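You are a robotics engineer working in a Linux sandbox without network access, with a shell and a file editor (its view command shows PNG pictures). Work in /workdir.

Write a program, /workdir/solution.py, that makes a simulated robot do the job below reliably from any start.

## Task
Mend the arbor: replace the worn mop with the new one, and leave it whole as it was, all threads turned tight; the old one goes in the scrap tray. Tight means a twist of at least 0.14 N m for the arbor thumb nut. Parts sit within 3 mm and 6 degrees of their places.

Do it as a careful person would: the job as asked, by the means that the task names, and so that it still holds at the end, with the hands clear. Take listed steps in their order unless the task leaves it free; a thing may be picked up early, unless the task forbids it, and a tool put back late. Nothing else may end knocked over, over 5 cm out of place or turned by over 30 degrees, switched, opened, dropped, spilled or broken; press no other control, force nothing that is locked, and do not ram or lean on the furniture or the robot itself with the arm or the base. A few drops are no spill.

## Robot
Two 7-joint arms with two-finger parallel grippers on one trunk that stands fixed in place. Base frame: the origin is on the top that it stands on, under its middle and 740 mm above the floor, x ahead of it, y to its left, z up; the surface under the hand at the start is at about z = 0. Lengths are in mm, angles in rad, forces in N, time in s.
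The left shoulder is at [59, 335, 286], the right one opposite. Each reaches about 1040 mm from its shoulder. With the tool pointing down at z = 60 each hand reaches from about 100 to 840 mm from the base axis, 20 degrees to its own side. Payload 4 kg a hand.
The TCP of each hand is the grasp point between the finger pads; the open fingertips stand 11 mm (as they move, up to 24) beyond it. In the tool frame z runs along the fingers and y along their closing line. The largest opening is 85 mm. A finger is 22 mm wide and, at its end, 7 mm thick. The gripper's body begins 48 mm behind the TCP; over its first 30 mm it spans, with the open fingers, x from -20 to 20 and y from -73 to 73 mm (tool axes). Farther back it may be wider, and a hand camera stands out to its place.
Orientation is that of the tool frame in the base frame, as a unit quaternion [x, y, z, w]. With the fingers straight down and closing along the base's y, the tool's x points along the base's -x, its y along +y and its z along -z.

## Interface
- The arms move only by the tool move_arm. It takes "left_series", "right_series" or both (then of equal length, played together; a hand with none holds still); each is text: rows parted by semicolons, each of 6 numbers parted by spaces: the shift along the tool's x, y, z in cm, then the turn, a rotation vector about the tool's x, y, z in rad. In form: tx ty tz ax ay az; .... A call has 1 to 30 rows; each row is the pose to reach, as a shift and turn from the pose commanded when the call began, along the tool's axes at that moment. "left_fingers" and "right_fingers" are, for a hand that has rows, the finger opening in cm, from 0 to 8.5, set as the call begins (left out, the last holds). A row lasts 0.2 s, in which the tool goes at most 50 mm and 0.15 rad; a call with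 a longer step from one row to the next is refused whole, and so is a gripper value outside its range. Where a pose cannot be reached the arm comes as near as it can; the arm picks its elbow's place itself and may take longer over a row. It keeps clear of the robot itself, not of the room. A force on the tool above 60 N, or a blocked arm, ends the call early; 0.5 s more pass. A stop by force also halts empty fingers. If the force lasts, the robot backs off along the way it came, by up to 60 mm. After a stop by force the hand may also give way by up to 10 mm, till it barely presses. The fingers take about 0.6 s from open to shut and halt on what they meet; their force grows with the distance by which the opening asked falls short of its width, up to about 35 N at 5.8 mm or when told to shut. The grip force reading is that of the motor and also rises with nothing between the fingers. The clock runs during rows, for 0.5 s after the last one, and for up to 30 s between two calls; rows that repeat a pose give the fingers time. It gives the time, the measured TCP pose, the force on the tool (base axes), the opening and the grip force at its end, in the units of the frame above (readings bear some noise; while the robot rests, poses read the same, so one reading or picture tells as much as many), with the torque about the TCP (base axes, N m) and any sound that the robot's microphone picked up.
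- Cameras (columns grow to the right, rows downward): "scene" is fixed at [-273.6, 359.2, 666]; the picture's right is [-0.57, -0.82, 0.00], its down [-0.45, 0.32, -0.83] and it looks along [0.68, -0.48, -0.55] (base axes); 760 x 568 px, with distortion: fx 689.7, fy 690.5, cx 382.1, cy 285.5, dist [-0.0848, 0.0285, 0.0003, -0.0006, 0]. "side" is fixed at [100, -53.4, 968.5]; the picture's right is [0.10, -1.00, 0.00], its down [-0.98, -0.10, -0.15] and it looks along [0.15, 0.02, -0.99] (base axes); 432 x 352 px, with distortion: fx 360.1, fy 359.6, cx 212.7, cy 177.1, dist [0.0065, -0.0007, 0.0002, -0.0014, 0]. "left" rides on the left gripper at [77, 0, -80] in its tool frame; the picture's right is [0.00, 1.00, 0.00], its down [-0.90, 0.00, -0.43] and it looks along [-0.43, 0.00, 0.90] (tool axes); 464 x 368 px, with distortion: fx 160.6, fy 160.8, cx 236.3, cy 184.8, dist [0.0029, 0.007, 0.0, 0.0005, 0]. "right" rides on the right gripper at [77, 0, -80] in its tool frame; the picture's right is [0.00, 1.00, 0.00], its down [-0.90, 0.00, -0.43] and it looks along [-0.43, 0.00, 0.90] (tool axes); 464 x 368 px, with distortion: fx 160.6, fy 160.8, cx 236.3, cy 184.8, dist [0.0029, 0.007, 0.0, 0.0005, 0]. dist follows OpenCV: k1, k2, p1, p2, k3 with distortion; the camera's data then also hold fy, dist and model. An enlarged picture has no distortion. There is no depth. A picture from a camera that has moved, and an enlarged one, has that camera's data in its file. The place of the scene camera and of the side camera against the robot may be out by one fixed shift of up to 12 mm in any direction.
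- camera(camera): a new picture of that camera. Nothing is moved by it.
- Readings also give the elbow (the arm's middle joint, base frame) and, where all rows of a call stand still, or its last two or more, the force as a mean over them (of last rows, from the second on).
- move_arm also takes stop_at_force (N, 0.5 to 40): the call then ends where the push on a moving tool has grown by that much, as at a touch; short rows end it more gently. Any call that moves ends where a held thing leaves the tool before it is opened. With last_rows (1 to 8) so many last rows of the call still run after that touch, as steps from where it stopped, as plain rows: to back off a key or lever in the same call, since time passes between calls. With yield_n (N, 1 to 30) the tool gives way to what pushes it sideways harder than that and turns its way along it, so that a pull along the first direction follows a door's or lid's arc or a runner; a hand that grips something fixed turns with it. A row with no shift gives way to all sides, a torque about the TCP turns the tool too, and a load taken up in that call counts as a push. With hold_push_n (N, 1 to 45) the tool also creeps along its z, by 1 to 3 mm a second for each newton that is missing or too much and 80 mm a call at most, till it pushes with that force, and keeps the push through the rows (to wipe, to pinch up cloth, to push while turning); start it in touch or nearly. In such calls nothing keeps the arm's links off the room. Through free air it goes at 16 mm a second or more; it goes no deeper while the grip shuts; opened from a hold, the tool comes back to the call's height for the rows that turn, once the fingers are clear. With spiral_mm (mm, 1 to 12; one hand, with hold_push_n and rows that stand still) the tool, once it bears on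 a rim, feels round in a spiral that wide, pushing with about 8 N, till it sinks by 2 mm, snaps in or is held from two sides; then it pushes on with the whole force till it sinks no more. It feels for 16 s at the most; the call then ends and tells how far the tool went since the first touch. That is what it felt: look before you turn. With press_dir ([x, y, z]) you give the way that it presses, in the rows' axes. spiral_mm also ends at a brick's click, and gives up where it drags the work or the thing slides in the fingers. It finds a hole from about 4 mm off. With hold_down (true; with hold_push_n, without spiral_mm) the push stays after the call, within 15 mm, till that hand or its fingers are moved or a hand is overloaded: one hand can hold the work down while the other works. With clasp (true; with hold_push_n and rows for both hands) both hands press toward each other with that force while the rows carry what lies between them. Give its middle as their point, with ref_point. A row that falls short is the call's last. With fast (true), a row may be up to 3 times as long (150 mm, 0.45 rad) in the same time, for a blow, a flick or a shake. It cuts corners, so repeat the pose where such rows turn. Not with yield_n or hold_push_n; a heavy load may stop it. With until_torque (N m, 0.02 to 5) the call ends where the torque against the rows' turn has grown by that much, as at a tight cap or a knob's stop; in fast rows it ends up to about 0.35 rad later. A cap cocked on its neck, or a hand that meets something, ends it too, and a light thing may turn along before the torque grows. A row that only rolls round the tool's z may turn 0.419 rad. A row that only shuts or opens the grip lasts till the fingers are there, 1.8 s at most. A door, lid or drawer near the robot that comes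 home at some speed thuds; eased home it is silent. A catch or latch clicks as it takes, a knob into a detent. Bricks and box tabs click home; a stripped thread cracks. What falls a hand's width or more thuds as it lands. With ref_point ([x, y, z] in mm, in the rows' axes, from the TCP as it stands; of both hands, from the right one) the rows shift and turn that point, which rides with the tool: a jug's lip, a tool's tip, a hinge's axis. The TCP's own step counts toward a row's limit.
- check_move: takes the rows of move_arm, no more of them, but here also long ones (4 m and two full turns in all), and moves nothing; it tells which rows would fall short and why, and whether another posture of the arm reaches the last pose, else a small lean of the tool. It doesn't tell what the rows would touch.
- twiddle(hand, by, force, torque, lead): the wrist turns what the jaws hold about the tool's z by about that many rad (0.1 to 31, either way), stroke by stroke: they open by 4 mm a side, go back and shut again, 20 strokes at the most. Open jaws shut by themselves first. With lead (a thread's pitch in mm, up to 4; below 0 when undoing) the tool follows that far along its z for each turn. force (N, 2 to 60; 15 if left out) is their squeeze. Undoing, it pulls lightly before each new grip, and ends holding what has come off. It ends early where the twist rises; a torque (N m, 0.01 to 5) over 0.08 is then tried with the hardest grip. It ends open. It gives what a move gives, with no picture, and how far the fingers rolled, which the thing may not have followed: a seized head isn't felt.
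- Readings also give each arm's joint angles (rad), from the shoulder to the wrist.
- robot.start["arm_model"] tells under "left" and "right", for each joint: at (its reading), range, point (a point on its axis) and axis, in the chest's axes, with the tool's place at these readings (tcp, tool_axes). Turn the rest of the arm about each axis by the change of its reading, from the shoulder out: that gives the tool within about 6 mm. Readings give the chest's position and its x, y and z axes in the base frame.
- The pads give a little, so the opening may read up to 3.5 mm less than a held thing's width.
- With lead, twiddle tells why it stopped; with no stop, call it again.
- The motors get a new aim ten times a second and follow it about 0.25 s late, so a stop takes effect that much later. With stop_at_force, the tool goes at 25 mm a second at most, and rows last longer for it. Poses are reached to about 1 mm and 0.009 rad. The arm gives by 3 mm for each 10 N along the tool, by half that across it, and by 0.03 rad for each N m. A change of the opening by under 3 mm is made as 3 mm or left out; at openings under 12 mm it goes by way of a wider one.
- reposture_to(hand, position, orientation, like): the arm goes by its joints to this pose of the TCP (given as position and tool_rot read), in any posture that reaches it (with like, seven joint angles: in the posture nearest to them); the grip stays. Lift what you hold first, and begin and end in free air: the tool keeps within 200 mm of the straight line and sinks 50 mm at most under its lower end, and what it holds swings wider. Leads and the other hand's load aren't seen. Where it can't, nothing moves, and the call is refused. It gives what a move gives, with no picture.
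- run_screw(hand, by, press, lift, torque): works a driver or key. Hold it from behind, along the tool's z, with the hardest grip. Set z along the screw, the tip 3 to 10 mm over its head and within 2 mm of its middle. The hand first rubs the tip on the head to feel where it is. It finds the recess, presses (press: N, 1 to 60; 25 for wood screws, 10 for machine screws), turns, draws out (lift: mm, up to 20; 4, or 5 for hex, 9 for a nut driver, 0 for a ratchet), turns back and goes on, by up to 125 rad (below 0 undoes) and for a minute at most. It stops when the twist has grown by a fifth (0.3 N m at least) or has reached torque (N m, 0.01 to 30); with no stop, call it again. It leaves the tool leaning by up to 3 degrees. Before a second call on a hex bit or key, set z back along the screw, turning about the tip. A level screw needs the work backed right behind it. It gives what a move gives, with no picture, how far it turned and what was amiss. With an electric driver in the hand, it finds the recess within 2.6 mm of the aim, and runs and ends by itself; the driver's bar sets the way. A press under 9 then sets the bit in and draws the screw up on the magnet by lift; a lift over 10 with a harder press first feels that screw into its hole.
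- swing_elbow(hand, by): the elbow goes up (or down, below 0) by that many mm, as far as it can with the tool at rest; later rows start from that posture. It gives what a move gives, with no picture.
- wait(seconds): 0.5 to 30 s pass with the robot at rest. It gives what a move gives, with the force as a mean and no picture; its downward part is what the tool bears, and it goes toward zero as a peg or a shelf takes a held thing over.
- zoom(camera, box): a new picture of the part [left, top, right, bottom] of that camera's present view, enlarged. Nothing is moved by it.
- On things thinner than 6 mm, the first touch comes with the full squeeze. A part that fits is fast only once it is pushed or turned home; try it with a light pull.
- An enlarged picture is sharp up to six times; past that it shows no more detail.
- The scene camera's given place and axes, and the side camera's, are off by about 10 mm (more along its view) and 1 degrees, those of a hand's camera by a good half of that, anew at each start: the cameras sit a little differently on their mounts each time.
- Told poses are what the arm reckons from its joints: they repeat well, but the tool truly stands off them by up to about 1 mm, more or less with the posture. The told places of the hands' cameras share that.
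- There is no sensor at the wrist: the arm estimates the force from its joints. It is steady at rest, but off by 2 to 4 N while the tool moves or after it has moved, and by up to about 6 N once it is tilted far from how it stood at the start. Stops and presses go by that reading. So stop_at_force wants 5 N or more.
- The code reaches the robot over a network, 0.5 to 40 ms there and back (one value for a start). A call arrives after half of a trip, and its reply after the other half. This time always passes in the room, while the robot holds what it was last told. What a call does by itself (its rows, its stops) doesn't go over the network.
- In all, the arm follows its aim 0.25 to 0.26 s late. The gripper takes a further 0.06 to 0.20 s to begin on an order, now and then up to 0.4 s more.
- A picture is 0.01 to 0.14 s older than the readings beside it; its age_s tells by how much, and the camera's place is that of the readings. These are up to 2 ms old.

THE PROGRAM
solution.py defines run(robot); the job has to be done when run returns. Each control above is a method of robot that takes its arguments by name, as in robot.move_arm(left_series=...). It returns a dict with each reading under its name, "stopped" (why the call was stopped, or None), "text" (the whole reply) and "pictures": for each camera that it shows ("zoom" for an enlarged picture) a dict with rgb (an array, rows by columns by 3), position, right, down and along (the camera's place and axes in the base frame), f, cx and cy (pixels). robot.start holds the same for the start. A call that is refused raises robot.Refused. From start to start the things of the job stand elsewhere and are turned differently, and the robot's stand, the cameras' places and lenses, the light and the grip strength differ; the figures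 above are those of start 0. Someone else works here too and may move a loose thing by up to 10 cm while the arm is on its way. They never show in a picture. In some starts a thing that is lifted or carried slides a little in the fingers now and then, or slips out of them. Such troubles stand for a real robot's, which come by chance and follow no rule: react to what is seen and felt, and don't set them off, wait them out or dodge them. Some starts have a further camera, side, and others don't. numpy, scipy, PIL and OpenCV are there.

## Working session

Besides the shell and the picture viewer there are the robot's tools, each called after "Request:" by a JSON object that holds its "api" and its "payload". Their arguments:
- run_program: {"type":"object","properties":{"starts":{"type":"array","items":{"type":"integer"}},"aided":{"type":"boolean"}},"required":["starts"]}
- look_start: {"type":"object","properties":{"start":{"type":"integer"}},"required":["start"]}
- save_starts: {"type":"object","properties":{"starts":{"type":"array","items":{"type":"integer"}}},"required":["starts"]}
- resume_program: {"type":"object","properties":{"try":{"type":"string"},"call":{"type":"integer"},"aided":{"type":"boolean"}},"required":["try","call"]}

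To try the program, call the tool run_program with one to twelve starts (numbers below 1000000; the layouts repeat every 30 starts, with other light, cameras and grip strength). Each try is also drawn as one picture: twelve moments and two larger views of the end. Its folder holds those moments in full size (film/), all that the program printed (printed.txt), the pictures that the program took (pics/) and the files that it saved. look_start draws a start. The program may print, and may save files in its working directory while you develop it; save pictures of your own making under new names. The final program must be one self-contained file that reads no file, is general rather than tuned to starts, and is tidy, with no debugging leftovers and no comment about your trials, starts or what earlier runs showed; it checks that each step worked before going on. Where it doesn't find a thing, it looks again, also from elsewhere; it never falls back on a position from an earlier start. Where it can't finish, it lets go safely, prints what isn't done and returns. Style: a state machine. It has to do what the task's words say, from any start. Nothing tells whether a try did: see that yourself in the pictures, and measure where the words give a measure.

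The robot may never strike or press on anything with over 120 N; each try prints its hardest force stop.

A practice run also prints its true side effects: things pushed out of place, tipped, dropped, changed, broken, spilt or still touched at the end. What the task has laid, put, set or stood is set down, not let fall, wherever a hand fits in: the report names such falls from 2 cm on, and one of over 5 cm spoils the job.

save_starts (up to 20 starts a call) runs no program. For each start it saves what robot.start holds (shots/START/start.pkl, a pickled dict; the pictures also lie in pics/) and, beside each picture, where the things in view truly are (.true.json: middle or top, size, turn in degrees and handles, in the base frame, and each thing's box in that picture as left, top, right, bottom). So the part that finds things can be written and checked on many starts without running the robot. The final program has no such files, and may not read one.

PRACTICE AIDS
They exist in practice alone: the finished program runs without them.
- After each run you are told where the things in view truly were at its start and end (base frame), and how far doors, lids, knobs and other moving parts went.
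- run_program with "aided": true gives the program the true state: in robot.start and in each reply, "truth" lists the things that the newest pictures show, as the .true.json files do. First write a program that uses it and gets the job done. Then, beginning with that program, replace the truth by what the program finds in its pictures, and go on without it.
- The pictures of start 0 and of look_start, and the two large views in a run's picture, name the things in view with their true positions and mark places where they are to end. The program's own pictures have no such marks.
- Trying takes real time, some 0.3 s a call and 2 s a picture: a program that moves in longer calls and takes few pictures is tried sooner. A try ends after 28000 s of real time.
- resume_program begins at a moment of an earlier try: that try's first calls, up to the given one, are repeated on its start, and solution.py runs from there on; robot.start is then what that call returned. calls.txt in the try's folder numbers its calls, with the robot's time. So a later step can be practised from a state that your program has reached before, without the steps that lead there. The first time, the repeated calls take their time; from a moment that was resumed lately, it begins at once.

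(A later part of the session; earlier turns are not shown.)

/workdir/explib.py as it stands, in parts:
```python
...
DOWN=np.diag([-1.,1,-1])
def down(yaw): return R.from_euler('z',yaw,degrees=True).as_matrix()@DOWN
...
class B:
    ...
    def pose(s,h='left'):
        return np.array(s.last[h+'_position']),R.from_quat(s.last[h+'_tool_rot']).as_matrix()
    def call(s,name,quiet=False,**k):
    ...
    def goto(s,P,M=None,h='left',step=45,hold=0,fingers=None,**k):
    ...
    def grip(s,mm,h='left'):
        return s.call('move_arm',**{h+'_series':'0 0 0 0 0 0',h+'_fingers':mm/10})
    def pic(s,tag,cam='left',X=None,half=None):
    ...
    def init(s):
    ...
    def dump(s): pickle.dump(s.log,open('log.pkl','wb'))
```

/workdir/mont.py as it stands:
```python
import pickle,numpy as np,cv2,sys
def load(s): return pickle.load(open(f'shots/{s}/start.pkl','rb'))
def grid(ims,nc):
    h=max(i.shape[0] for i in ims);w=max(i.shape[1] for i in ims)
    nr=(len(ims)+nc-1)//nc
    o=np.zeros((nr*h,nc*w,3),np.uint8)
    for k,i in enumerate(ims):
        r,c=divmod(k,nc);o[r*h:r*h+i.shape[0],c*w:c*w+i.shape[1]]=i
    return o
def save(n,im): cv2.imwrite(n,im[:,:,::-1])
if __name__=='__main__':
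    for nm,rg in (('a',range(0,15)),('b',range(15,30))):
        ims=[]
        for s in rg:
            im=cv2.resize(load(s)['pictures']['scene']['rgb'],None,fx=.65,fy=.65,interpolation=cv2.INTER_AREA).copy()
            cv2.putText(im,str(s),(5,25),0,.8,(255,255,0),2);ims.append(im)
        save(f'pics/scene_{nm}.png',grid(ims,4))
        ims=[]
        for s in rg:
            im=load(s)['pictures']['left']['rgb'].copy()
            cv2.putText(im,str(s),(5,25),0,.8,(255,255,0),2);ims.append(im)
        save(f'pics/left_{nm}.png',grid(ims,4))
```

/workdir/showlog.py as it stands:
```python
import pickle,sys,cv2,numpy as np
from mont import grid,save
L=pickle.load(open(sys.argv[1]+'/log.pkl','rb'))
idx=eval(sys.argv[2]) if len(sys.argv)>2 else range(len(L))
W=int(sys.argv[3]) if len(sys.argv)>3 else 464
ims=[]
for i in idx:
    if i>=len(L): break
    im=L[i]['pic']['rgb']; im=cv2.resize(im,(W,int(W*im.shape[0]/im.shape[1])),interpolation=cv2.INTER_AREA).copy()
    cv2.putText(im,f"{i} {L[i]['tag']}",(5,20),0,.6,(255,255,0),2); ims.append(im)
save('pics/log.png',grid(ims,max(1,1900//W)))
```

View /workdir/pics/log.png

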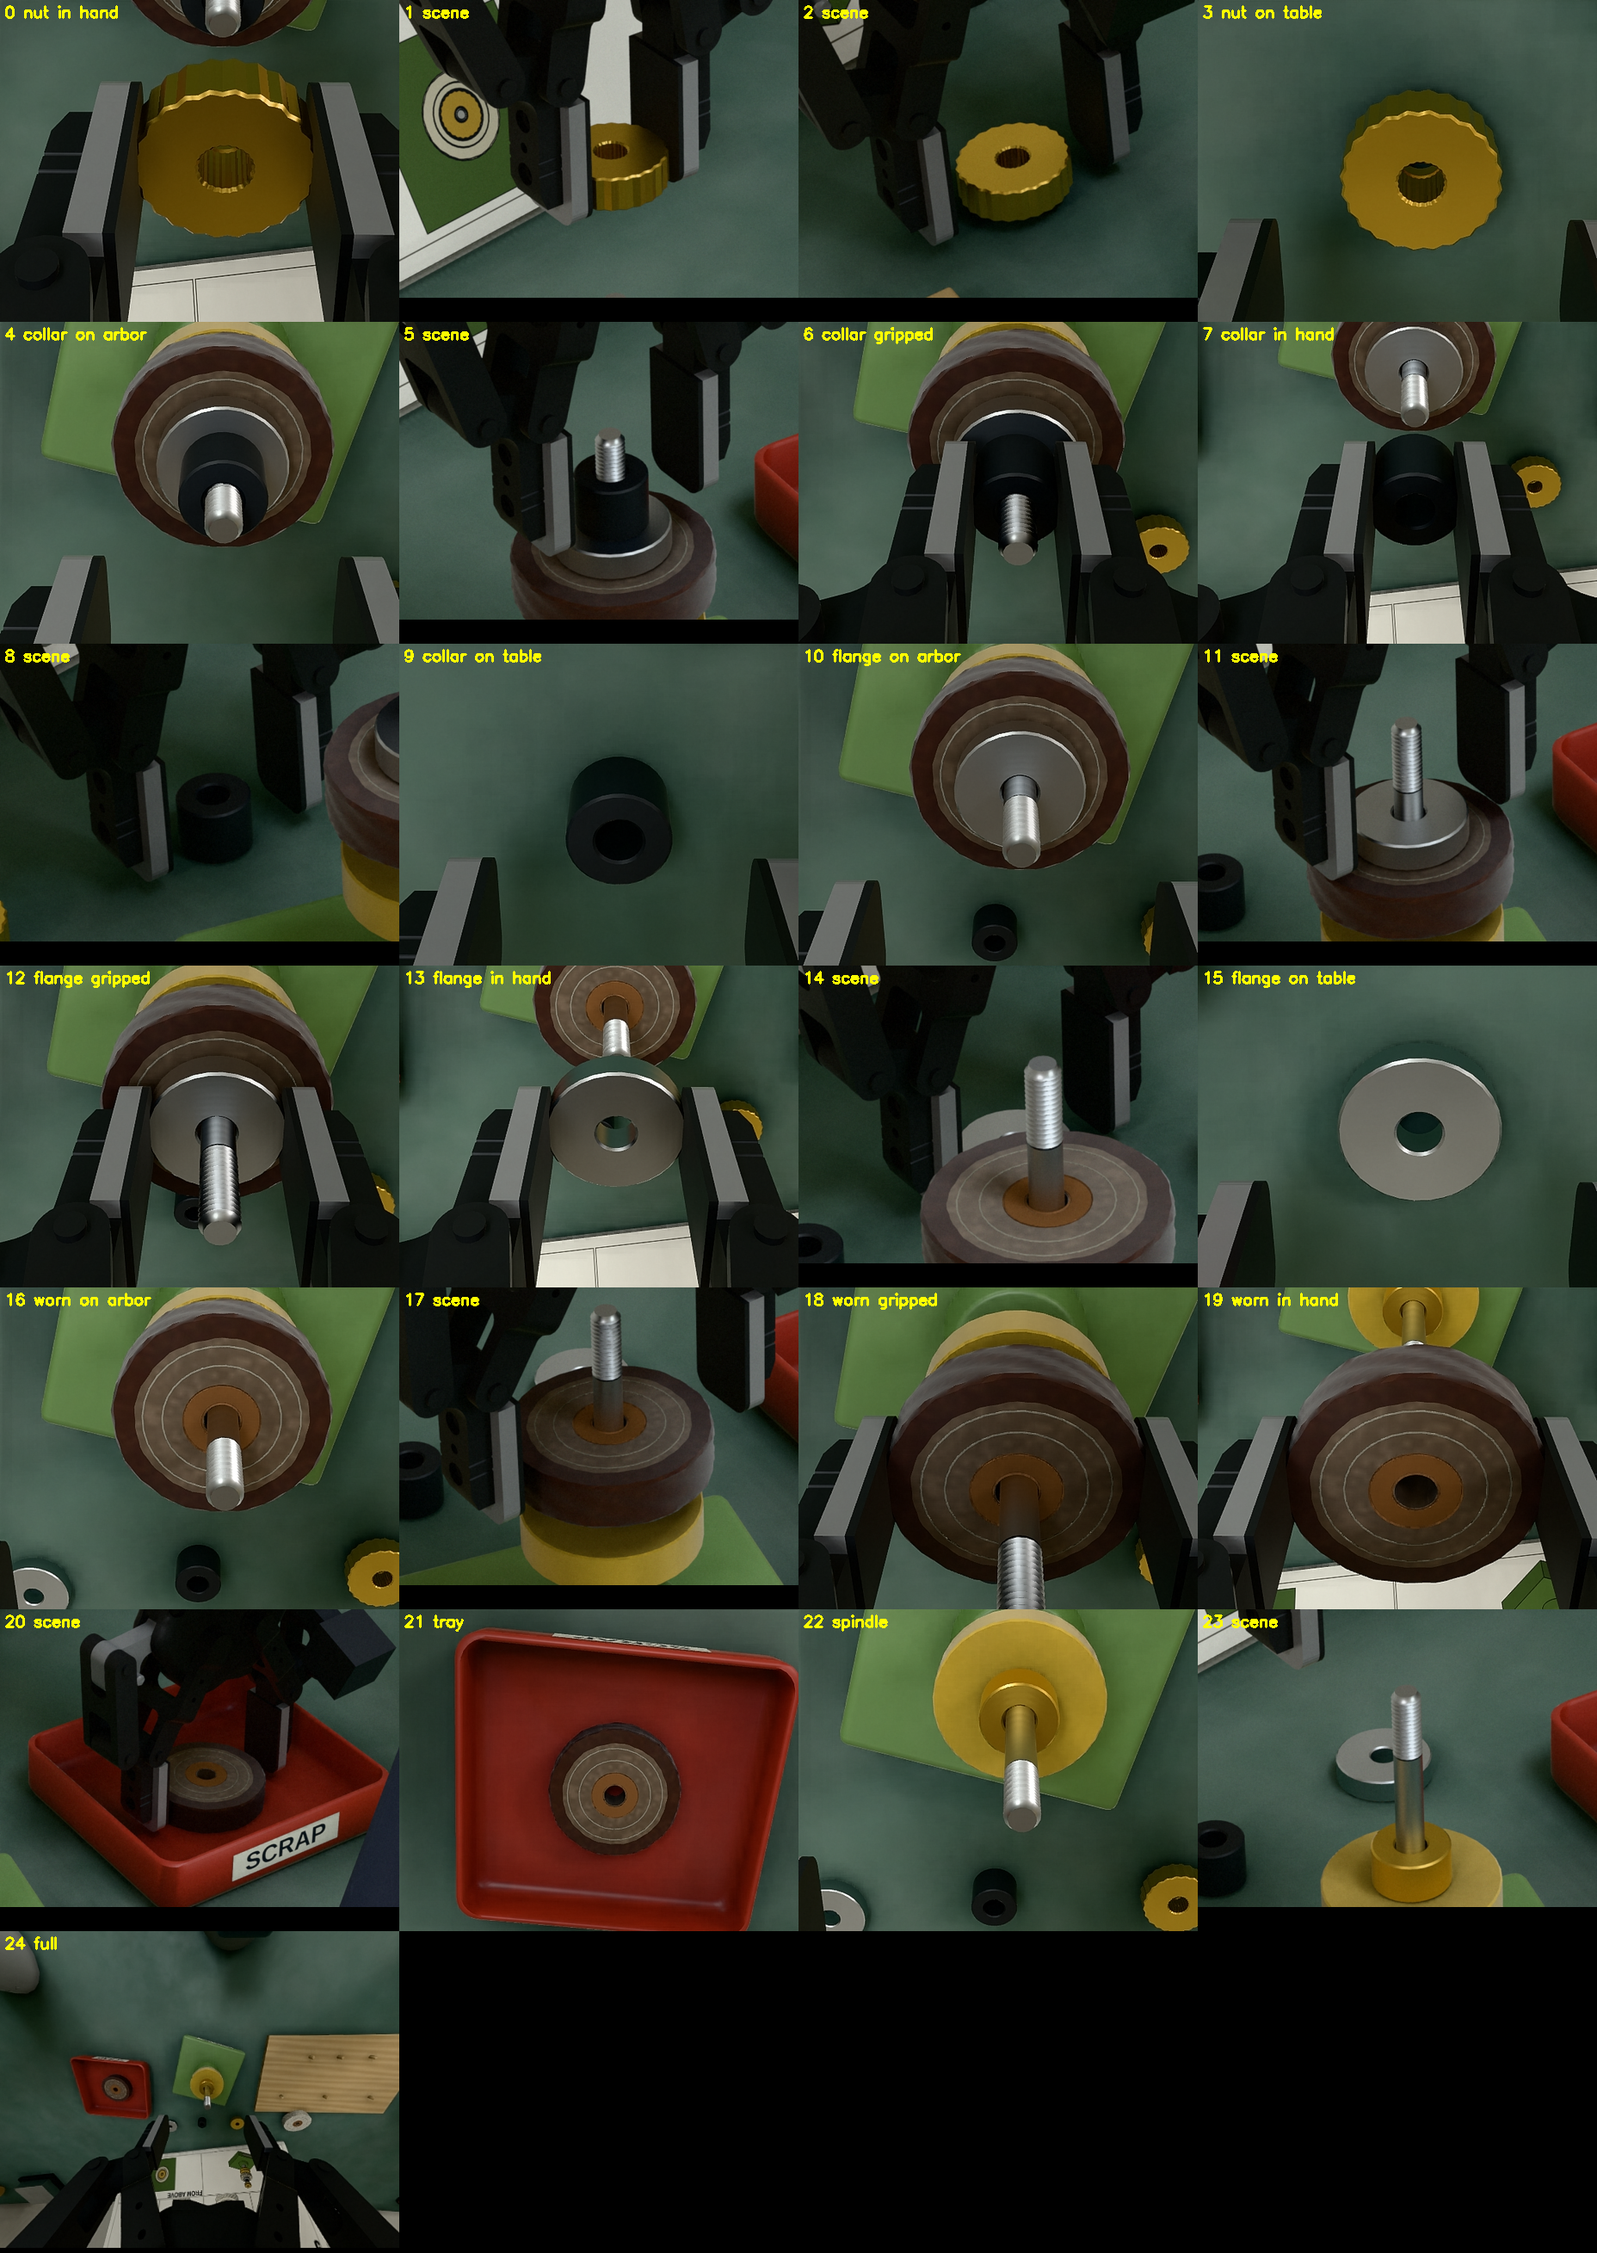

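```bash
cd /workdir; tail -1 runs/007_start9/calls.txt; cat explib.py > solution.py; cat >> solution.py <<'E'
def tr(b,r=None,names=('nut','polishing')):
    r=r or b.last
    print('   TRUTH',[(t['name'][-6:],t['centre'],t['yaw'],t['tilt']) for t in r['truth'] if any(n in t['name'] for n in names) and 'board' not in t['name']])
def go(b,P,M,**k):
    b.goto(P,M,quiet=True,**k); b.goto(P,M,**k)
def run(robot):
    b=B(robot); b.call('wait',seconds=0.5); b.init()
    b.scene=robot.camera(camera='scene')['pictures']['scene']
    b.campose0=b.campose
    b.campose=lambda c: b.scene if c=='scene' else b.campose0(c)
    A=np.array([228.,-32,0]); M=down(0)
    def hand(tag,dz=-18,half=25):
        b.pic(tag,X=b.pose()[0]+[0,0,dz],half=half)
    N=np.array([340,169,13.])
    b.goto([200,0,200],M); b.goto(N+[0,0,190],M); b.grip(75)
    b.goto(N+[0,0,70],M); b.pic('new',X=N,half=40)
    Mt=R.from_euler('y',12,degrees=True).as_matrix()@M
    go(b,N-Mt[:,2]*50,Mt); b.pic('new',X=N,half=40)
    go(b,N-Mt[:,2]*16,Mt); b.grip(0); b.pic('new',X=N,half=40)
    b.goto(N+[0,0,60],Mt); b.goto(N+[0,0,190],M); tr(b,names=('new',)); hand('new in hand',-10,40)
    def insert(n,zb,seat,op,off=(0,0)):
        # zb: TCP above part bottom
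        go(b,A+[off[0],off[1],140+zb+4],M); tr(b,names=(n,'polishing')); hand(n+' over',-14,40)
        b.goto(A+[off[0],off[1],seat+zb-3],M,step=2,stop_at_force=6); tr(b,names=(n,'polishing')); hand(n+' seated',-14,40)
        b.grip(op); tr(b,names=(n,'polishing')); b.goto(A+[0,0,200],M); b.pic(n+' on arbor',X=A+[0,0,125],half=35)
    insert('new',23,90,70)
    for n,S,z,seat,op,off in (('flange',[364,-116],26.5,104,48,(1.5,0)),('collar',[351,-41],28,112,40,(0,1.2))):
        b.grip(op); b.goto(S+[200],M); go(b,S+[z],M); b.grip(0); b.goto(S+[200],M); insert(n,z,seat,op,off)
    b.grip(45); S=[350,40]; b.goto(S+[200],M); go(b,S+[26.5],M); b.grip(0); b.goto(S+[200],M)
    b.goto(A+[0,0,200],down(120)); b.goto(A+[0,0,200],down(270)); M=down(270)
    go(b,A+[0,0,172],M); hand('nut over',-14,40)
    b.goto(A+[0,0,155],M,step=1,stop_at_force=6); tr(b)
    b.pic('scene',cam='scene',X=A+[0,0,130],half=40)
    for k in range(6):
        b.call('move_arm',left_series=';'.join(f'0 0 0 0 0 {0.785*min(i,6)/6}' for i in range(1,9)),hold_push_n=5); tr(b)
    b.call('move_arm',left_series='0 0 -0.2 0 0 0;0 0 -0.4 0 0 0;0 0 -0.4 0 0 0;0 0 -0.4 0 0 0'); tr(b)
    b.call('move_arm',left_series='0 0 0.3 0 0 0'); tr(b)
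    b.dump()
E
```

```text
166 367.6 s move_arm
```

Request:
{"api": "resume_program", "payload": {"try": "runs/007_start9", "call": 166, "aided": true}}

```text
start 9: the program ran to its end; ended at 453 s after 76 calls; force stops 0; side effects: pa nut is still touched; picture: runs/008_start9/film.png
truly, at the start (base frame, mm): polishing arbor middle [228.0, -32.0, 70.0], turned -105.0 degrees; felt wheel middle [228.0, -32.0, 72.0], turned -105.0 degrees; new mop middle [340.0, 169.0, 13.0], turned -73.0 degrees; arbor flange middle [228.0, -32.0, 108.0], turned -105.0 degrees; arbor collar middle [228.0, -32.0, 120.0], turned -105.0 degrees; arbor thumb nut middle [228.0, -32.0, 136.0], turned -105.0 degrees; worn mop middle [228.0, -32.0, 97.0], turned -105.0 degrees; scrap top [264.0, -214.0, 4.0], turned -96.0 degrees; arbor leaflet middle [538.0, -28.0, 133.0], turned -80.0 degrees; scrap tray middle [264.0, -214.0, 14.0], turned -96.0 degrees; mop peg board middle [240.0, 210.0, 10.0], turned -90.0 degrees
truly, at the end (base frame, mm): 
{'left_fingers': 0.0} t 422.9 [350.6  39.9  26.4] rot [-0.34 -0.23  0.11] F [2.6, 0.3, 0.6] M [-0.02, 0.45, 0.04] gap 29.2 40.1 j7 2.047 | None []
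move_arm {} t 425.0 [349.7  38.7 199.5] rot [ 0.23  0.   -0.46] F [1.7, 2.0, 0.2] M [-0.42, 0.49, 0.02] gap 29.2 39.8 j7 2.19 | None []
move_arm {} t 428.7 [228.3 -31.9 199.1] rot [  0.42  -0.28 119.9 ] F [0.4, 0.0, -0.5] M [0.13, 0.03, 0.0] gap 29.2 39.3 j7 -0.079 | None []
move_arm {} t 433.0 [228.1 -32.6 200.2] rot [  0.13  -0.38 -89.59] F [1.2, -0.8, 1.1] M [-0.07, 0.36, 0.07] gap 29.2 40.2 j7 -2.477 | None []
move_arm {} t 435.1 [228.9 -31.8 172.4] rot [ -0.13   0.25 -90.16] F [1.2, 0.4, 0.2] M [-0.08, 0.37, 0.17] gap 29.2 40.1 j7 -2.431 | None []
move_arm {'stop_at_force': 6} t 438.4 [228.4 -31.9 162.6] rot [  0.     0.13 -89.6 ] F [3.0, 0.3, 1.4] M [0.01, 0.67, 0.11] gap 29.2 39.9 j7 -2.429 | stopped in row 14 (left hand): the force on the tool changed by as much as was asked; the commanded pose now lies on the row's line, as far along as the tool got ["stopped in row 14 (left hand): the force on the tool changed by as much as was asked; the commanded pose now lies on the row's line, as far along as the tool got"]
   TRUTH []
move_arm {'hold_push_n': 5} t 440.5 [228.2 -31.8 162.4] rot [  -0.15   -0.   -134.72] F [1.8, 3.2, 4.6] M [-0.06, 0.35, 0.13] gap 29.2 39.5 j7 -1.752 | None []
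   TRUTH []
move_arm {'hold_push_n': 5} t 442.6 [228.1 -31.6 162.2] rot [  -0.     -0.18 -179.66] F [4.1, 4.3, 5.3] M [0.02, 0.6, -0.04] gap 29.2 39.6 j7 -1.068 | None []
   TRUTH []
move_arm {'hold_push_n': 5} t 444.7 [228.3 -31.4 162.1] rot [  0.     0.15 135.18] F [2.4, 2.0, 3.9] M [0.09, 0.31, -0.02] gap 29.2 40.0 j7 -0.379 | None []
   TRUTH []
move_arm {'hold_push_n': 5} t 446.8 [228.7 -31.1 161.9] rot [-0.25  0.13 90.16] F [2.3, 3.1, 6.1] M [0.03, 0.21, 0.19] gap 29.2 39.5 j7 0.298 | None []
   TRUTH []
move_arm {'hold_push_n': 5} t 448.9 [229.  -31.2 161.8] rot [-0.24 -0.12 45.18] F [2.9, 2.1, 3.1] M [-0.01, 0.22, 0.08] gap 29.2 39.6 j7 0.97 | None []
   TRUTH []
move_arm {'hold_push_n': 5} t 451.0 [229.1 -31.4 161.6] rot [-0.23 -0.46  0.46] F [4.9, 1.4, 4.0] M [0.19, 0.45, -0.09] gap 29.2 40.0 j7 1.618 | None []
   TRUTH []
move_arm {} t 452.3 [229.1 -31.4 161.6] rot [-0.23 -0.46  0.46] F [5.7, -0.9, -5.2] M [0.1, 0.4, -0.08] gap 29.2 39.7 j7 1.618 | None []
   TRUTH []
move_arm {} t 453.0 [229.1 -31.4 161.6] rot [-0.23 -0.46  0.57] F [5.3, 0.3, -0.4] M [0.14, 0.41, -0.08] gap 29.2 39.8 j7 1.616 | None []
   TRUTH []
```

```bash
cd /workdir; d=$(ls -d runs/* | tail -1); tail -1 $d/calls.txt; cut -c1-200 $d/printed.txt; python3 showlog.py $d "range(40)" 380
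```

```text
242 453.0 s move_arm
wait {'seconds': 0.5} t 368.6 [ 151.  -130.   189.8] rot [ 0.23  0.11 -0.23] F [0.5, 1.3, 1.1] M [-0.15, 0.19, -0.01] gap 44.9 0.0 j7 1.578 | None []
[ 76.36   0.21 -79.95] [-0.43 -0.    0.9 ] [0. 1. 0.]
move_arm {} t 370.7 [198.5  -1.6 198.6] rot [ 0.   -0.11  0.23] F [1.8, -0.2, 0.8] M [0.03, 0.45, 0.12] gap 44.9 0.1 j7 1.808 | None []
move_arm {} t 373.0 [339.9 169.6 203.7] rot [ 0.   -0.11  0.34] F [1.5, 0.3, 1.5] M [0.01, 0.3, -0.01] gap 44.9 0.2 j7 2.548 | None []
move_arm {'left_fingers': 7.5} t 374.8 [339.9 169.6 203.7] rot [ 0.   -0.11 -0.23] F [0.8, 1.3, 1.7] M [-0.26, 0.2, 0.02] gap 74.8 0.2 j7 2.555 | None []
move_arm {} t 375.9 [340.2 169.   83. ] rot [0.   0.11 0.34] F [2.6, 0.3, 0.8] M [0.13, 0.45, 0.07] gap 74.8 0.1 j7 2.449 | None []
move_arm {} t 377.6 [350.4 169.   62.1] rot [-0.23 11.93  0.23] F [0.9, 0.6, 1.3] M [-0.02, 0.23, 0.17] gap 74.8 0.1 j7 2.62 | None []
move_arm {} t 379.0 [343.4 168.8  27.9] rot [-0.11 11.93 -0.34] F [1.2, 0.7, 0.4] M [0.12, 0.4, 0.11] gap 74.8 0.1 j7 2.601 | None []
move_arm {'left_fingers': 0.0} t 380.6 [343.4 168.7  28. ] rot [-0.11 11.93 -0.34] F [1.0, 0.9, 0.5] M [0.08, 0.37, 0.12] gap 54.1 39.7 j7 2.601 | None []
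move_arm {} t 381.5 [339.9 169.   73. ] rot [-0.11 11.93  0.11] F [0.8, 1.9, 0.0] M [-0.02, 0.37, -0.12] gap 54.1 39.7 j7 2.597 | None []
move_arm {} t 382.7 [339.8 170.  203. ] rot [0.11 0.23 0.34] F [1.1, -0.2, 0.7] M [0.01, 0.41, 0.06] gap 54.1 39.3 j7 2.548 | None []
   TRUTH [('ew mop', [339.0, 169.0, 187.0], -73.0, 1)]
move_arm {} t 385.1 [227.9 -31.3 167.6] rot [ 0.    0.34 -0.23] F [1.8, -0.2, 1.2] M [0.05, 0.24, -0.06] gap 54.1 40.1 j7 1.812 | None []
   TRUTH [(' arbor', [228.0, -32.0, 70.0], -105.0, 0), ('ew mop', [227.0, -32.0, 152.0], -73.0, 1)]
move_arm {'stop_at_force': 6} t 388.7 [228.7 -31.7 143. ] rot [ 0.    0.34 -0.23] F [3.1, 0.8, 1.1] M [-0.09, 0.44, 0.05] gap 54.1 39.8 j7 1.812 | stopped in row 15 (left hand): the force on the tool 
   TRUTH [(' arbor', [228.0, -32.0, 70.0], -105.0, 0), ('ew mop', [227.0, -32.0, 127.0], -73.0, 1)]
move_arm {'left_fingers': 7.0} t 389.6 [228.7 -31.7 142.9] rot [ 0.    0.34 -0.23] F [2.9, 0.2, 0.6] M [-0.1, 0.43, 0.05] gap 69.9 0.2 j7 1.812 | None []
   TRUTH [(' arbor', [228.0, -32.0, 70.0], -105.0, 0), ('ew mop', [227.0, -32.0, 97.0], -72.0, 0)]
move_arm {} t 390.6 [226.9 -32.  200.5] rot [-0.11 -0.46  0.23] F [2.1, 0.5, -1.0] M [0.0, 0.41, -0.03] gap 69.9 0.1 j7 1.827 | None []
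move_arm {'left_fingers': 4.8} t 391.8 [226.9 -32.  200.4] rot [-0.11 -0.46  0.23] F [2.1, 0.5, -1.0] M [0.0, 0.41, -0.04] gap 48.1 0.0 j7 1.827 | None []
move_arm {} t 393.2 [ 364.  -115.4  199.1] rot [0.23 0.   0.  ] F [2.8, 0.4, 1.6] M [-0.1, 0.72, 0.02] gap 48.1 0.0 j7 2.011 | None []
move_arm {} t 395.2 [ 363.3 -115.7   26.3] rot [-0.34  0.23  0.  ] F [1.8, 0.3, 0.1] M [-0.08, 0.26, -0.01] gap 48.1 0.1 j7 1.936 | None []
move_arm {'left_fingers': 0.0} t 396.8 [ 363.5 -115.7   26.3] rot [-0.34  0.23  0.  ] F [1.9, 0.3, 0.1] M [-0.06, 0.29, -0.02] gap 30.8 39.4 j7 1.936 | None []
move_arm {} t 398.3 [ 363.6 -116.3  200.6] rot [0.11 0.   0.  ] F [1.9, 0.0, 0.5] M [0.06, 0.46, -0.03] gap 30.8 39.5 j7 2.0 | None []
move_arm {} t 400.3 [229.3 -32.7 170.3] rot [0. 0. 0.] F [0.0, 0.3, -0.7] M [-0.08, 0.27, -0.13] gap 30.8 39.6 j7 1.819 | None []
   TRUTH [(' arbor', [228.0, -32.0, 70.0], -105.0, 0), ('flange', [230.0, -33.0, 148.0], -105.0, 0)]
move_arm {'stop_at_force': 6} t 401.9 [229.2 -32.5 166.1] rot [0.11 0.   0.  ] F [1.5, 1.4, -0.2] M [-0.02, 0.29, 0.08] gap 30.8 39.7 j7 1.815 | stopped in row 5 (left hand): the force on the tool cha
   TRUTH [(' arbor', [228.0, -32.0, 70.0], -105.0, 0), ('flange', [230.0, -33.0, 144.0], -105.0, 0)]
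move_arm {'left_fingers': 4.8} t 402.8 [229.2 -32.6 166. ] rot [0.11 0.   0.  ] F [1.5, 1.2, -0.5] M [-0.03, 0.28, 0.06] gap 48.1 0.0 j7 1.815 | None []
   TRUTH [(' arbor', [228.0, -32.0, 70.0], -105.0, 0), ('flange', [330.0, -62.0, 4.0], -133.0, 180)]
move_arm {} t 403.5 [227.9 -31.1 200.7] rot [ 0.   -0.11  0.  ] F [0.9, 0.8, -0.8] M [-0.11, 0.19, -0.1] gap 48.1 0.0 j7 1.838 | None []
move_arm {'left_fingers': 4.0} t 404.4 [227.9 -31.2 200.4] rot [ 0.   -0.11  0.  ] F [0.5, 1.3, -0.8] M [-0.23, 0.18, -0.14] gap 40.0 0.0 j7 1.838 | None []
move_arm {} t 406.3 [350.3 -41.7 199.4] rot [ 0.   -0.11 -0.11] F [1.3, 1.0, 0.3] M [-0.1, 0.41, -0.1] gap 40.0 0.2 j7 2.054 | None []
move_arm {} t 408.3 [350.8 -41.5  30.4] rot [-0.57  0.34  0.23] F [-2.0, -1.2, 9.7] M [-0.2, 0.3, 0.01] gap 40.5 1.4 j7 1.977 | None []
move_arm {'left_fingers': 0.0} t 409.2 [352.8 -41.5  32.5] rot [-0.57  0.23  0.11] F [1.3, -0.5, 11.5] M [-0.24, 0.37, -0.03] gap 18.9 39.6 j7 1.979 | None []
move_arm {} t 411.2 [351.2 -40.5 192.5] rot [0.46 0.   0.11] F [3.1, -0.4, 0.8] M [-0.08, 0.61, 0.04] gap 18.9 40.0 j7 2.058 | None []
move_arm {} t 413.1 [227.7 -31.4 172.1] rot [0.   0.34 0.11] F [0.5, -0.9, 1.1] M [0.15, 0.19, 0.15] gap 18.9 40.3 j7 1.813 | None []
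   TRUTH [(' arbor', [228.0, -32.0, 70.0], -105.0, 0), ('collar', [231.0, -32.0, 150.0], -160.0, 11)]
move_arm {'stop_at_force': 6} t 414.3 [227.8 -31.3 171.8] rot [0.11 0.34 0.11] F [0.5, -0.5, 1.5] M [0.13, 0.07, 0.11] gap 18.9 40.5 j7 1.812 | stopped in row 4 (left hand): the force on the tool chan
   TRUTH [(' arbor', [228.0, -32.0, 70.0], -105.0, 0), ('collar', [231.0, -32.0, 149.0], -160.0, 11)]
move_arm {'left_fingers': 4.0} t 415.4 [227.8 -31.3 171.7] rot [0.11 0.34 0.11] F [0.5, -0.5, 1.2] M [0.1, 0.08, 0.12] gap 39.6 0.1 j7 1.812 | None []
   TRUTH [(' arbor', [228.0, -32.0, 70.0], -105.0, 0), ('collar', [423.0, 3.0, 11.0], 33.0, 164)]
move_arm {} t 416.1 [227.7 -31.3 200.7] rot [-0.34 -0.11 -0.34] F [2.1, -0.1, -0.9] M [0.07, 0.34, 0.02] gap 39.6 0.1 j7 1.836 | None []
move_arm {'left_fingers': 4.5} t 417.0 [227.7 -31.3 200.7] rot [-0.34 -0.23 -0.34] F [2.1, -0.1, -1.0] M [0.08, 0.33, 0.02] gap 44.9 0.0 j7 1.836 | None []
move_arm {} t 419.1 [349.6  39.7 200.4] rot [0.11 0.11 0.11] F [2.3, -0.4, 0.8] M [-0.02, 0.47, 0.04] gap 44.9 0.1 j7 2.187 | None []
move_arm {} t 421.8 [350.3  40.3  26.4] rot [0.   0.11 0.11] F [0.6, 1.3, 0.2] M [-0.29, 0.04, -0.05] gap 44.9 0.1 j7 2.051 | None []
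move_arm {'left_fingers': 0.0} t 422.9 [350.6  39.9  26.4] rot [-0.34 -0.23  0.11] F [2.6, 0.3, 0.6] M [-0.02, 0.45, 0.04] gap 29.2 40.1 j7 2.047 | None []
move_arm {} t 425.0 [349.7  38.7 199.5] rot [ 0.23  0.   -0.46] F [1.7, 2.0, 0.2] M [-0.42, 0.49, 0.02] gap 29.2 39.8 j7 2.19 | None []
move_arm {} t 428.7 [228.3 -31.9 199.1] rot [  0.42  -0.28 119.9 ] F [0.4, 0.0, -0.5] M [0.13, 0.03, 0.0] gap 29.2 39.3 j7 -0.079 | None []
move_arm {} t 433.0 [228.1 -32.6 200.2] rot [  0.13  -0.38 -89.59] F [1.2, -0.8, 1.1] M [-0.07, 0.36, 0.07] gap 29.2 40.2 j7 -2.477 | None []
move_arm {} t 435.1 [228.9 -31.8 172.4] rot [ -0.13   0.25 -90.16] F [1.2, 0.4, 0.2] M [-0.08, 0.37, 0.17] gap 29.2 40.1 j7 -2.431 | None []
move_arm {'stop_at_force': 6} t 438.4 [228.4 -31.9 162.6] rot [  0.     0.13 -89.6 ] F [3.0, 0.3, 1.4] M [0.01, 0.67, 0.11] gap 29.2 39.9 j7 -2.429 | stopped in row 14 (left hand): the force on the to
   TRUTH []
move_arm {'hold_push_n': 5} t 440.5 [228.2 -31.8 162.4] rot [  -0.15   -0.   -134.72] F [1.8, 3.2, 4.6] M [-0.06, 0.35, 0.13] gap 29.2 39.5 j7 -1.752 | None []
   TRUTH []
move_arm {'hold_push_n': 5} t 442.6 [228.1 -31.6 162.2] rot [  -0.     -0.18 -179.66] F [4.1, 4.3, 5.3] M [0.02, 0.6, -0.04] gap 29.2 39.6 j7 -1.068 | None []
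   TRUTH []
move_arm {'hold_push_n': 5} t 444.7 [228.3 -31.4 162.1] rot [  0.     0.15 135.18] F [2.4, 2.0, 3.9] M [0.09, 0.31, -0.02] gap 29.2 40.0 j7 -0.379 | None []
   TRUTH []
move_arm {'hold_push_n': 5} t 446.8 [228.7 -31.1 161.9] rot [-0.25  0.13 90.16] F [2.3, 3.1, 6.1] M [0.03, 0.21, 0.19] gap 29.2 39.5 j7 0.298 | None []
   TRUTH []
move_arm {'hold_push_n': 5} t 448.9 [229.  -31.2 161.8] rot [-0.24 -0.12 45.18] F [2.9, 2.1, 3.1] M [-0.01, 0.22, 0.08] gap 29.2 39.6 j7 0.97 | None []
   TRUTH []
move_arm {'hold_push_n': 5} t 451.0 [229.1 -31.4 161.6] rot [-0.23 -0.46  0.46] F [4.9, 1.4, 4.0] M [0.19, 0.45, -0.09] gap 29.2 40.0 j7 1.618 | None []
   TRUTH []
move_arm {} t 452.3 [229.1 -31.4 161.6] rot [-0.23 -0.46  0.46] F [5.7, -0.9, -5.2] M [0.1, 0.4, -0.08] gap 29.2 39.7 j7 1.618 | None []
   TRUTH []
move_arm {} t 453.0 [229.1 -31.4 161.6] rot [-0.23 -0.46  0.57] F [5.3, 0.3, -0.4] M [0.14, 0.41, -0.08] gap 29.2 39.8 j7 1.616 | None []
   TRUTH []
```

View /workdir/pics/log.png

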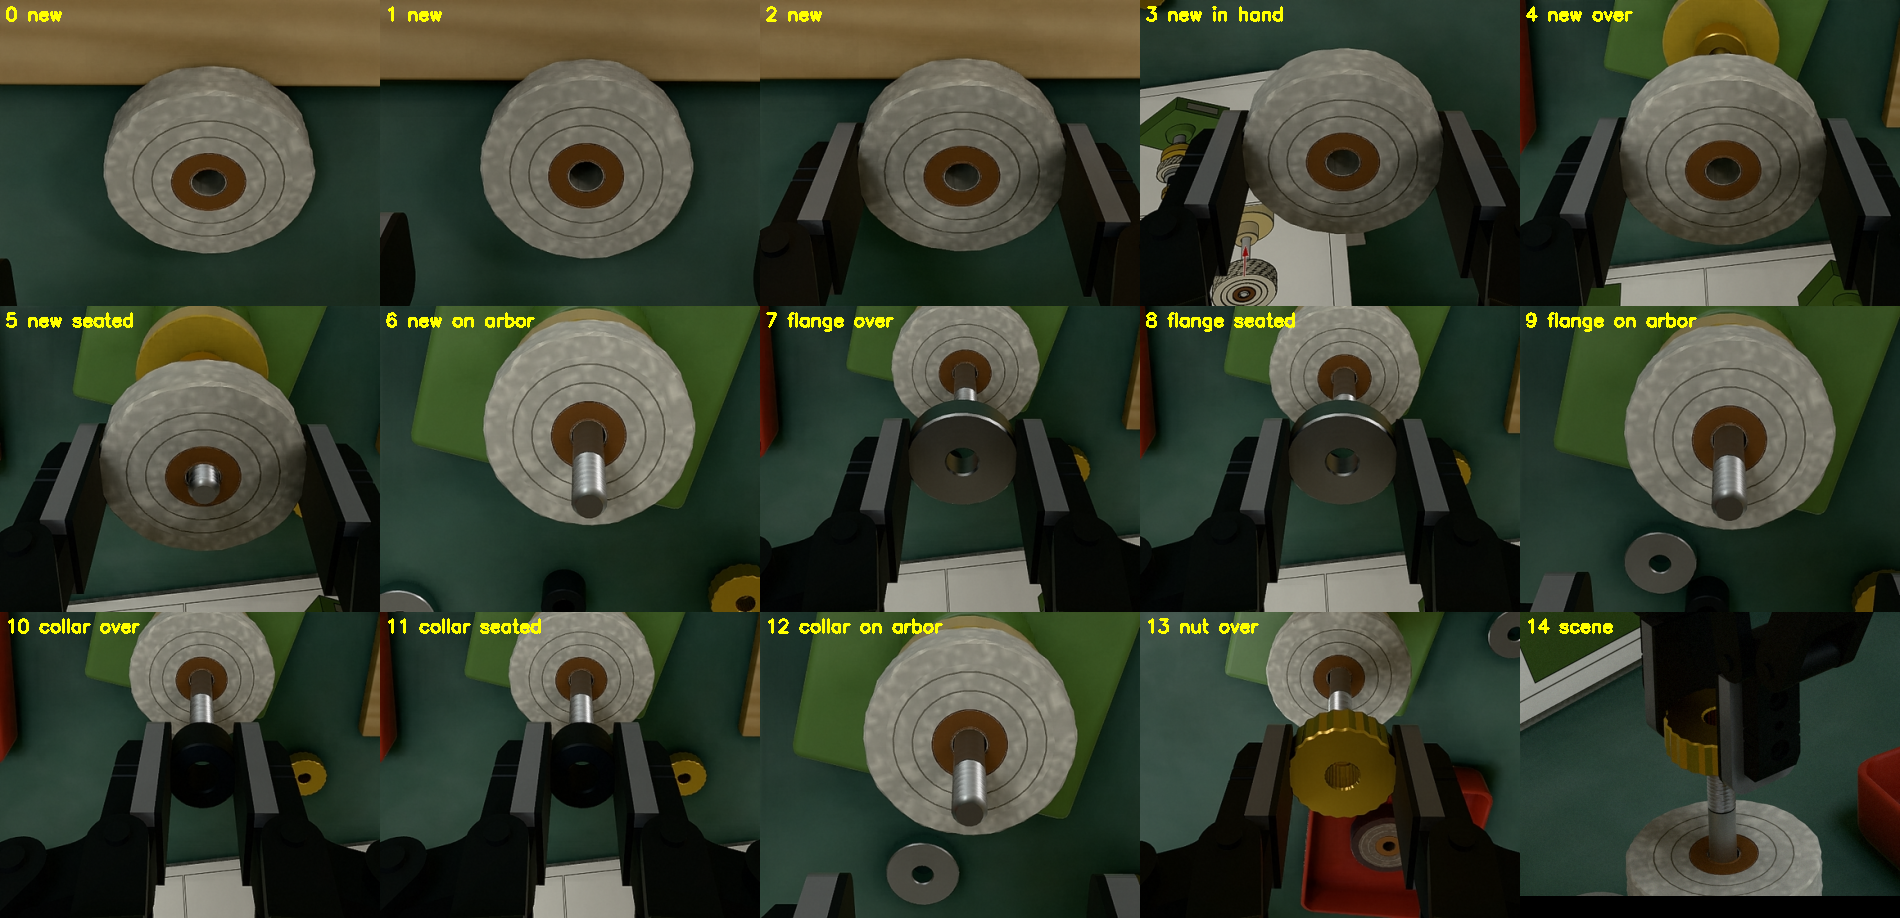

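```bash
cd /workdir; cat explib.py > solution.py; cat >> solution.py <<'E'
def tr(b,r=None,names=('nut','polishing')):
    r=r or b.last
    print('   TRUTH',[(t['name'][-6:],t['centre'],t['yaw'],t['tilt']) for t in r['truth'] if any(n in t['name'] for n in names) and 'board' not in t['name']])
def run(robot):
    b=B(robot); b.call('wait',seconds=0.5); b.init()
    robot.camera(camera='left')
    def turn(a,n=2,**k):
        b.call('move_arm',quiet=True,left_series=';'.join(f'0 0 0 0 0 {a*min(i,n)/n}' for i in range(1,n+4)),**k)
        r=b.last; T={t['name']:t for t in r['truth']}
        print('%6.2f'%a,'yaw %.1f'%R.from_matrix(b.pose()[1]@DOWN.T).as_rotvec(degrees=True)[2],b.pose()[0],r['left_wrist_force'],'Mz',r['left_moment'][2],'nut',T['arbor thumb nut']['yaw'],T['arbor thumb nut']['centre'],'base',T['polishing arbor']['yaw'],r['stopped'],[l for l in r['text'].split('\n') if not l.startswith(('time','left_','right_','chest','left joints','stopped'))])
    for i in range(12): turn(-0.06)
    turn(-0.6,6)
    turn(0.4,6)
    for i in range(26): turn(0.06)
    for i in range(3): turn(-0.06)
    # weight
    for i in range(9):
        b.call('move_arm',left_series='0 0 -0.1 0 0 0;'*3+'0 0 -0.1 0 0 0'); tr(b)
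E
```

```text
(no output)
```

Request:
{"api": "resume_program", "payload": {"try": "runs/004_start9", "call": 27, "aided": true}}

```text
start 9: the program ran to its end; ended at 102 s after 56 calls; force stops 0; side effects: pa nut is still touched; picture: runs/009_start9/film.png
truly, at the start (base frame, mm): polishing arbor middle [228.0, -32.0, 70.0], turned -105.0 degrees; felt wheel middle [228.0, -32.0, 72.0], turned -105.0 degrees; new mop middle [340.0, 169.0, 13.0], turned -73.0 degrees; arbor flange middle [228.0, -32.0, 108.0], turned -105.0 degrees; arbor collar middle [228.0, -32.0, 120.0], turned -105.0 degrees; arbor thumb nut middle [228.0, -32.0, 136.0], turned -105.0 degrees; worn mop middle [228.0, -32.0, 97.0], turned -105.0 degrees; scrap top [264.0, -214.0, 4.0], turned -96.0 degrees; arbor leaflet middle [538.0, -28.0, 133.0], turned -80.0 degrees; scrap tray middle [264.0, -214.0, 14.0], turned -96.0 degrees; mop peg board middle [240.0, 210.0, 10.0], turned -90.0 degrees
truly, at the end (base frame, mm): polishing arbor middle [228.0, -32.0, 70.0], turned -105.0 degrees; felt wheel middle [228.0, -32.0, 72.0], turned -105.0 degrees; new mop middle [340.0, 169.0, 13.0], turned -73.0 degrees; arbor flange middle [228.0, -32.0, 108.0], turned -105.0 degrees; arbor collar middle [228.0, -32.0, 120.0], turned -105.0 degrees; arbor thumb nut middle [228.0, -32.0, 136.0], turned -102.0 degrees; worn mop middle [228.0, -32.0, 97.0], turned -105.0 degrees; scrap top [264.0, -214.0, 4.0], turned -96.0 degrees; scrap tray middle [264.0, -214.0, 14.0], turned -96.0 degrees; mop peg board middle [240.0, 210.0, 10.0], turned -90.0 degrees; arbor leaflet middle [538.0, -28.0, 133.0], turned -80.0 degrees
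06 yaw 56.5 [228.2 -32.4 154.8] [0.8, 1.1, -0.7] Mz -0.02 nut -105.0 [228.0, -32.0, 136.0] base -105.0 None []
 -0.06 yaw 59.5 [228.2 -32.4 154.8] [1.8, -1.0, 0.1] Mz -0.3 nut -105.0 [228.0, -32.0, 136.0] base -105.0 None []
 -0.06 yaw 62.9 [228.3 -32.4 154.8] [2.0, 1.1, -0.1] Mz -0.23 nut -102.0 [228.0, -32.0, 136.0] base -105.0 None []
move_arm {} t 91.1 [228.3 -32.4 154.8] rot [-0.12  0.24 63.03] F [2.1, 0.3, -2.9] M [-0.21, 0.29, -0.16] gap 28.8 39.3 j7 0.89 | None []
   TRUTH [(' arbor', [228.0, -32.0, 70.0], -105.0, 0), ('mb nut', [228.0, -32.0, 136.0], -102.0, 0)]
move_arm {} t 92.5 [228.3 -32.4 154.8] rot [-0.12  0.24 63.09] F [2.1, 0.2, -6.5] M [-0.2, 0.29, -0.14] gap 28.8 39.5 j7 0.89 | None []
   TRUTH [(' arbor', [228.0, -32.0, 70.0], -105.0, 0), ('mb nut', [228.0, -32.0, 136.0], -102.0, 0)]
move_arm {} t 93.8 [228.3 -32.4 154.8] rot [-0.12  0.24 63.09] F [2.1, 0.1, -9.9] M [-0.21, 0.27, -0.11] gap 28.8 40.3 j7 0.888 | None []
   TRUTH [(' arbor', [228.0, -32.0, 70.0], -105.0, 0), ('mb nut', [228.0, -32.0, 136.0], -102.0, 0)]
move_arm {} t 95.1 [228.3 -32.4 154.8] rot [-0.24  0.24 63.18] F [2.1, -0.1, -13.2] M [-0.24, 0.28, -0.07] gap 28.8 39.5 j7 0.887 | None []
   TRUTH [(' arbor', [228.0, -32.0, 70.0], -105.0, 0), ('mb nut', [228.0, -32.0, 136.0], -102.0, 0)]
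move_arm {} t 96.4 [228.3 -32.4 154.8] rot [-0.24  0.24 63.18] F [2.2, -0.2, -15.3] M [-0.24, 0.28, -0.05] gap 28.8 39.4 j7 0.888 | None []
   TRUTH [(' arbor', [228.0, -32.0, 70.0], -105.0, 0), ('mb nut', [228.0, -32.0, 136.0], -102.0, 0)]
move_arm {} t 97.7 [228.3 -32.4 155. ] rot [-0.12  0.36 63.34] F [2.6, -0.9, -17.3] M [-0.23, 0.29, -0.03] gap 28.8 40.2 j7 0.887 | None []
   TRUTH [(' arbor', [228.0, -32.0, 70.0], -105.0, 0), ('mb nut', [228.0, -32.0, 136.0], -102.0, 0)]
move_arm {} t 99.0 [228.1 -32.4 156.1] rot [-0.12  0.36 63.34] F [2.8, -0.5, -17.7] M [-0.09, 0.37, 0.03] gap 28.8 39.7 j7 0.887 | None []
   TRUTH [(' arbor', [228.0, -32.0, 70.0], -105.0, 0), ('mb nut', [228.0, -32.0, 136.0], -102.0, 0)]
move_arm {} t 100.3 [228.3 -32.2 157.3] rot [ 0.    0.24 63.34] F [2.2, -1.1, -20.9] M [-0.09, 0.29, 0.01] gap 28.8 39.5 j7 0.887 | None []
   TRUTH [(' arbor', [228.0, -32.0, 70.0], -105.0, 0), ('mb nut', [228.0, -32.0, 136.0], -102.0, 0)]
move_arm {} t 101.6 [228.4 -32.1 158.3] rot [ 0.    0.24 63.34] F [1.7, -1.9, -20.5] M [-0.14, 0.27, -0.03] gap 28.8 40.3 j7 0.887 | None []
   TRUTH [(' arbor', [228.0, -32.0, 70.0], -105.0, 0), ('mb nut', [228.0, -32.0, 136.0], -102.0, 0)]
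```

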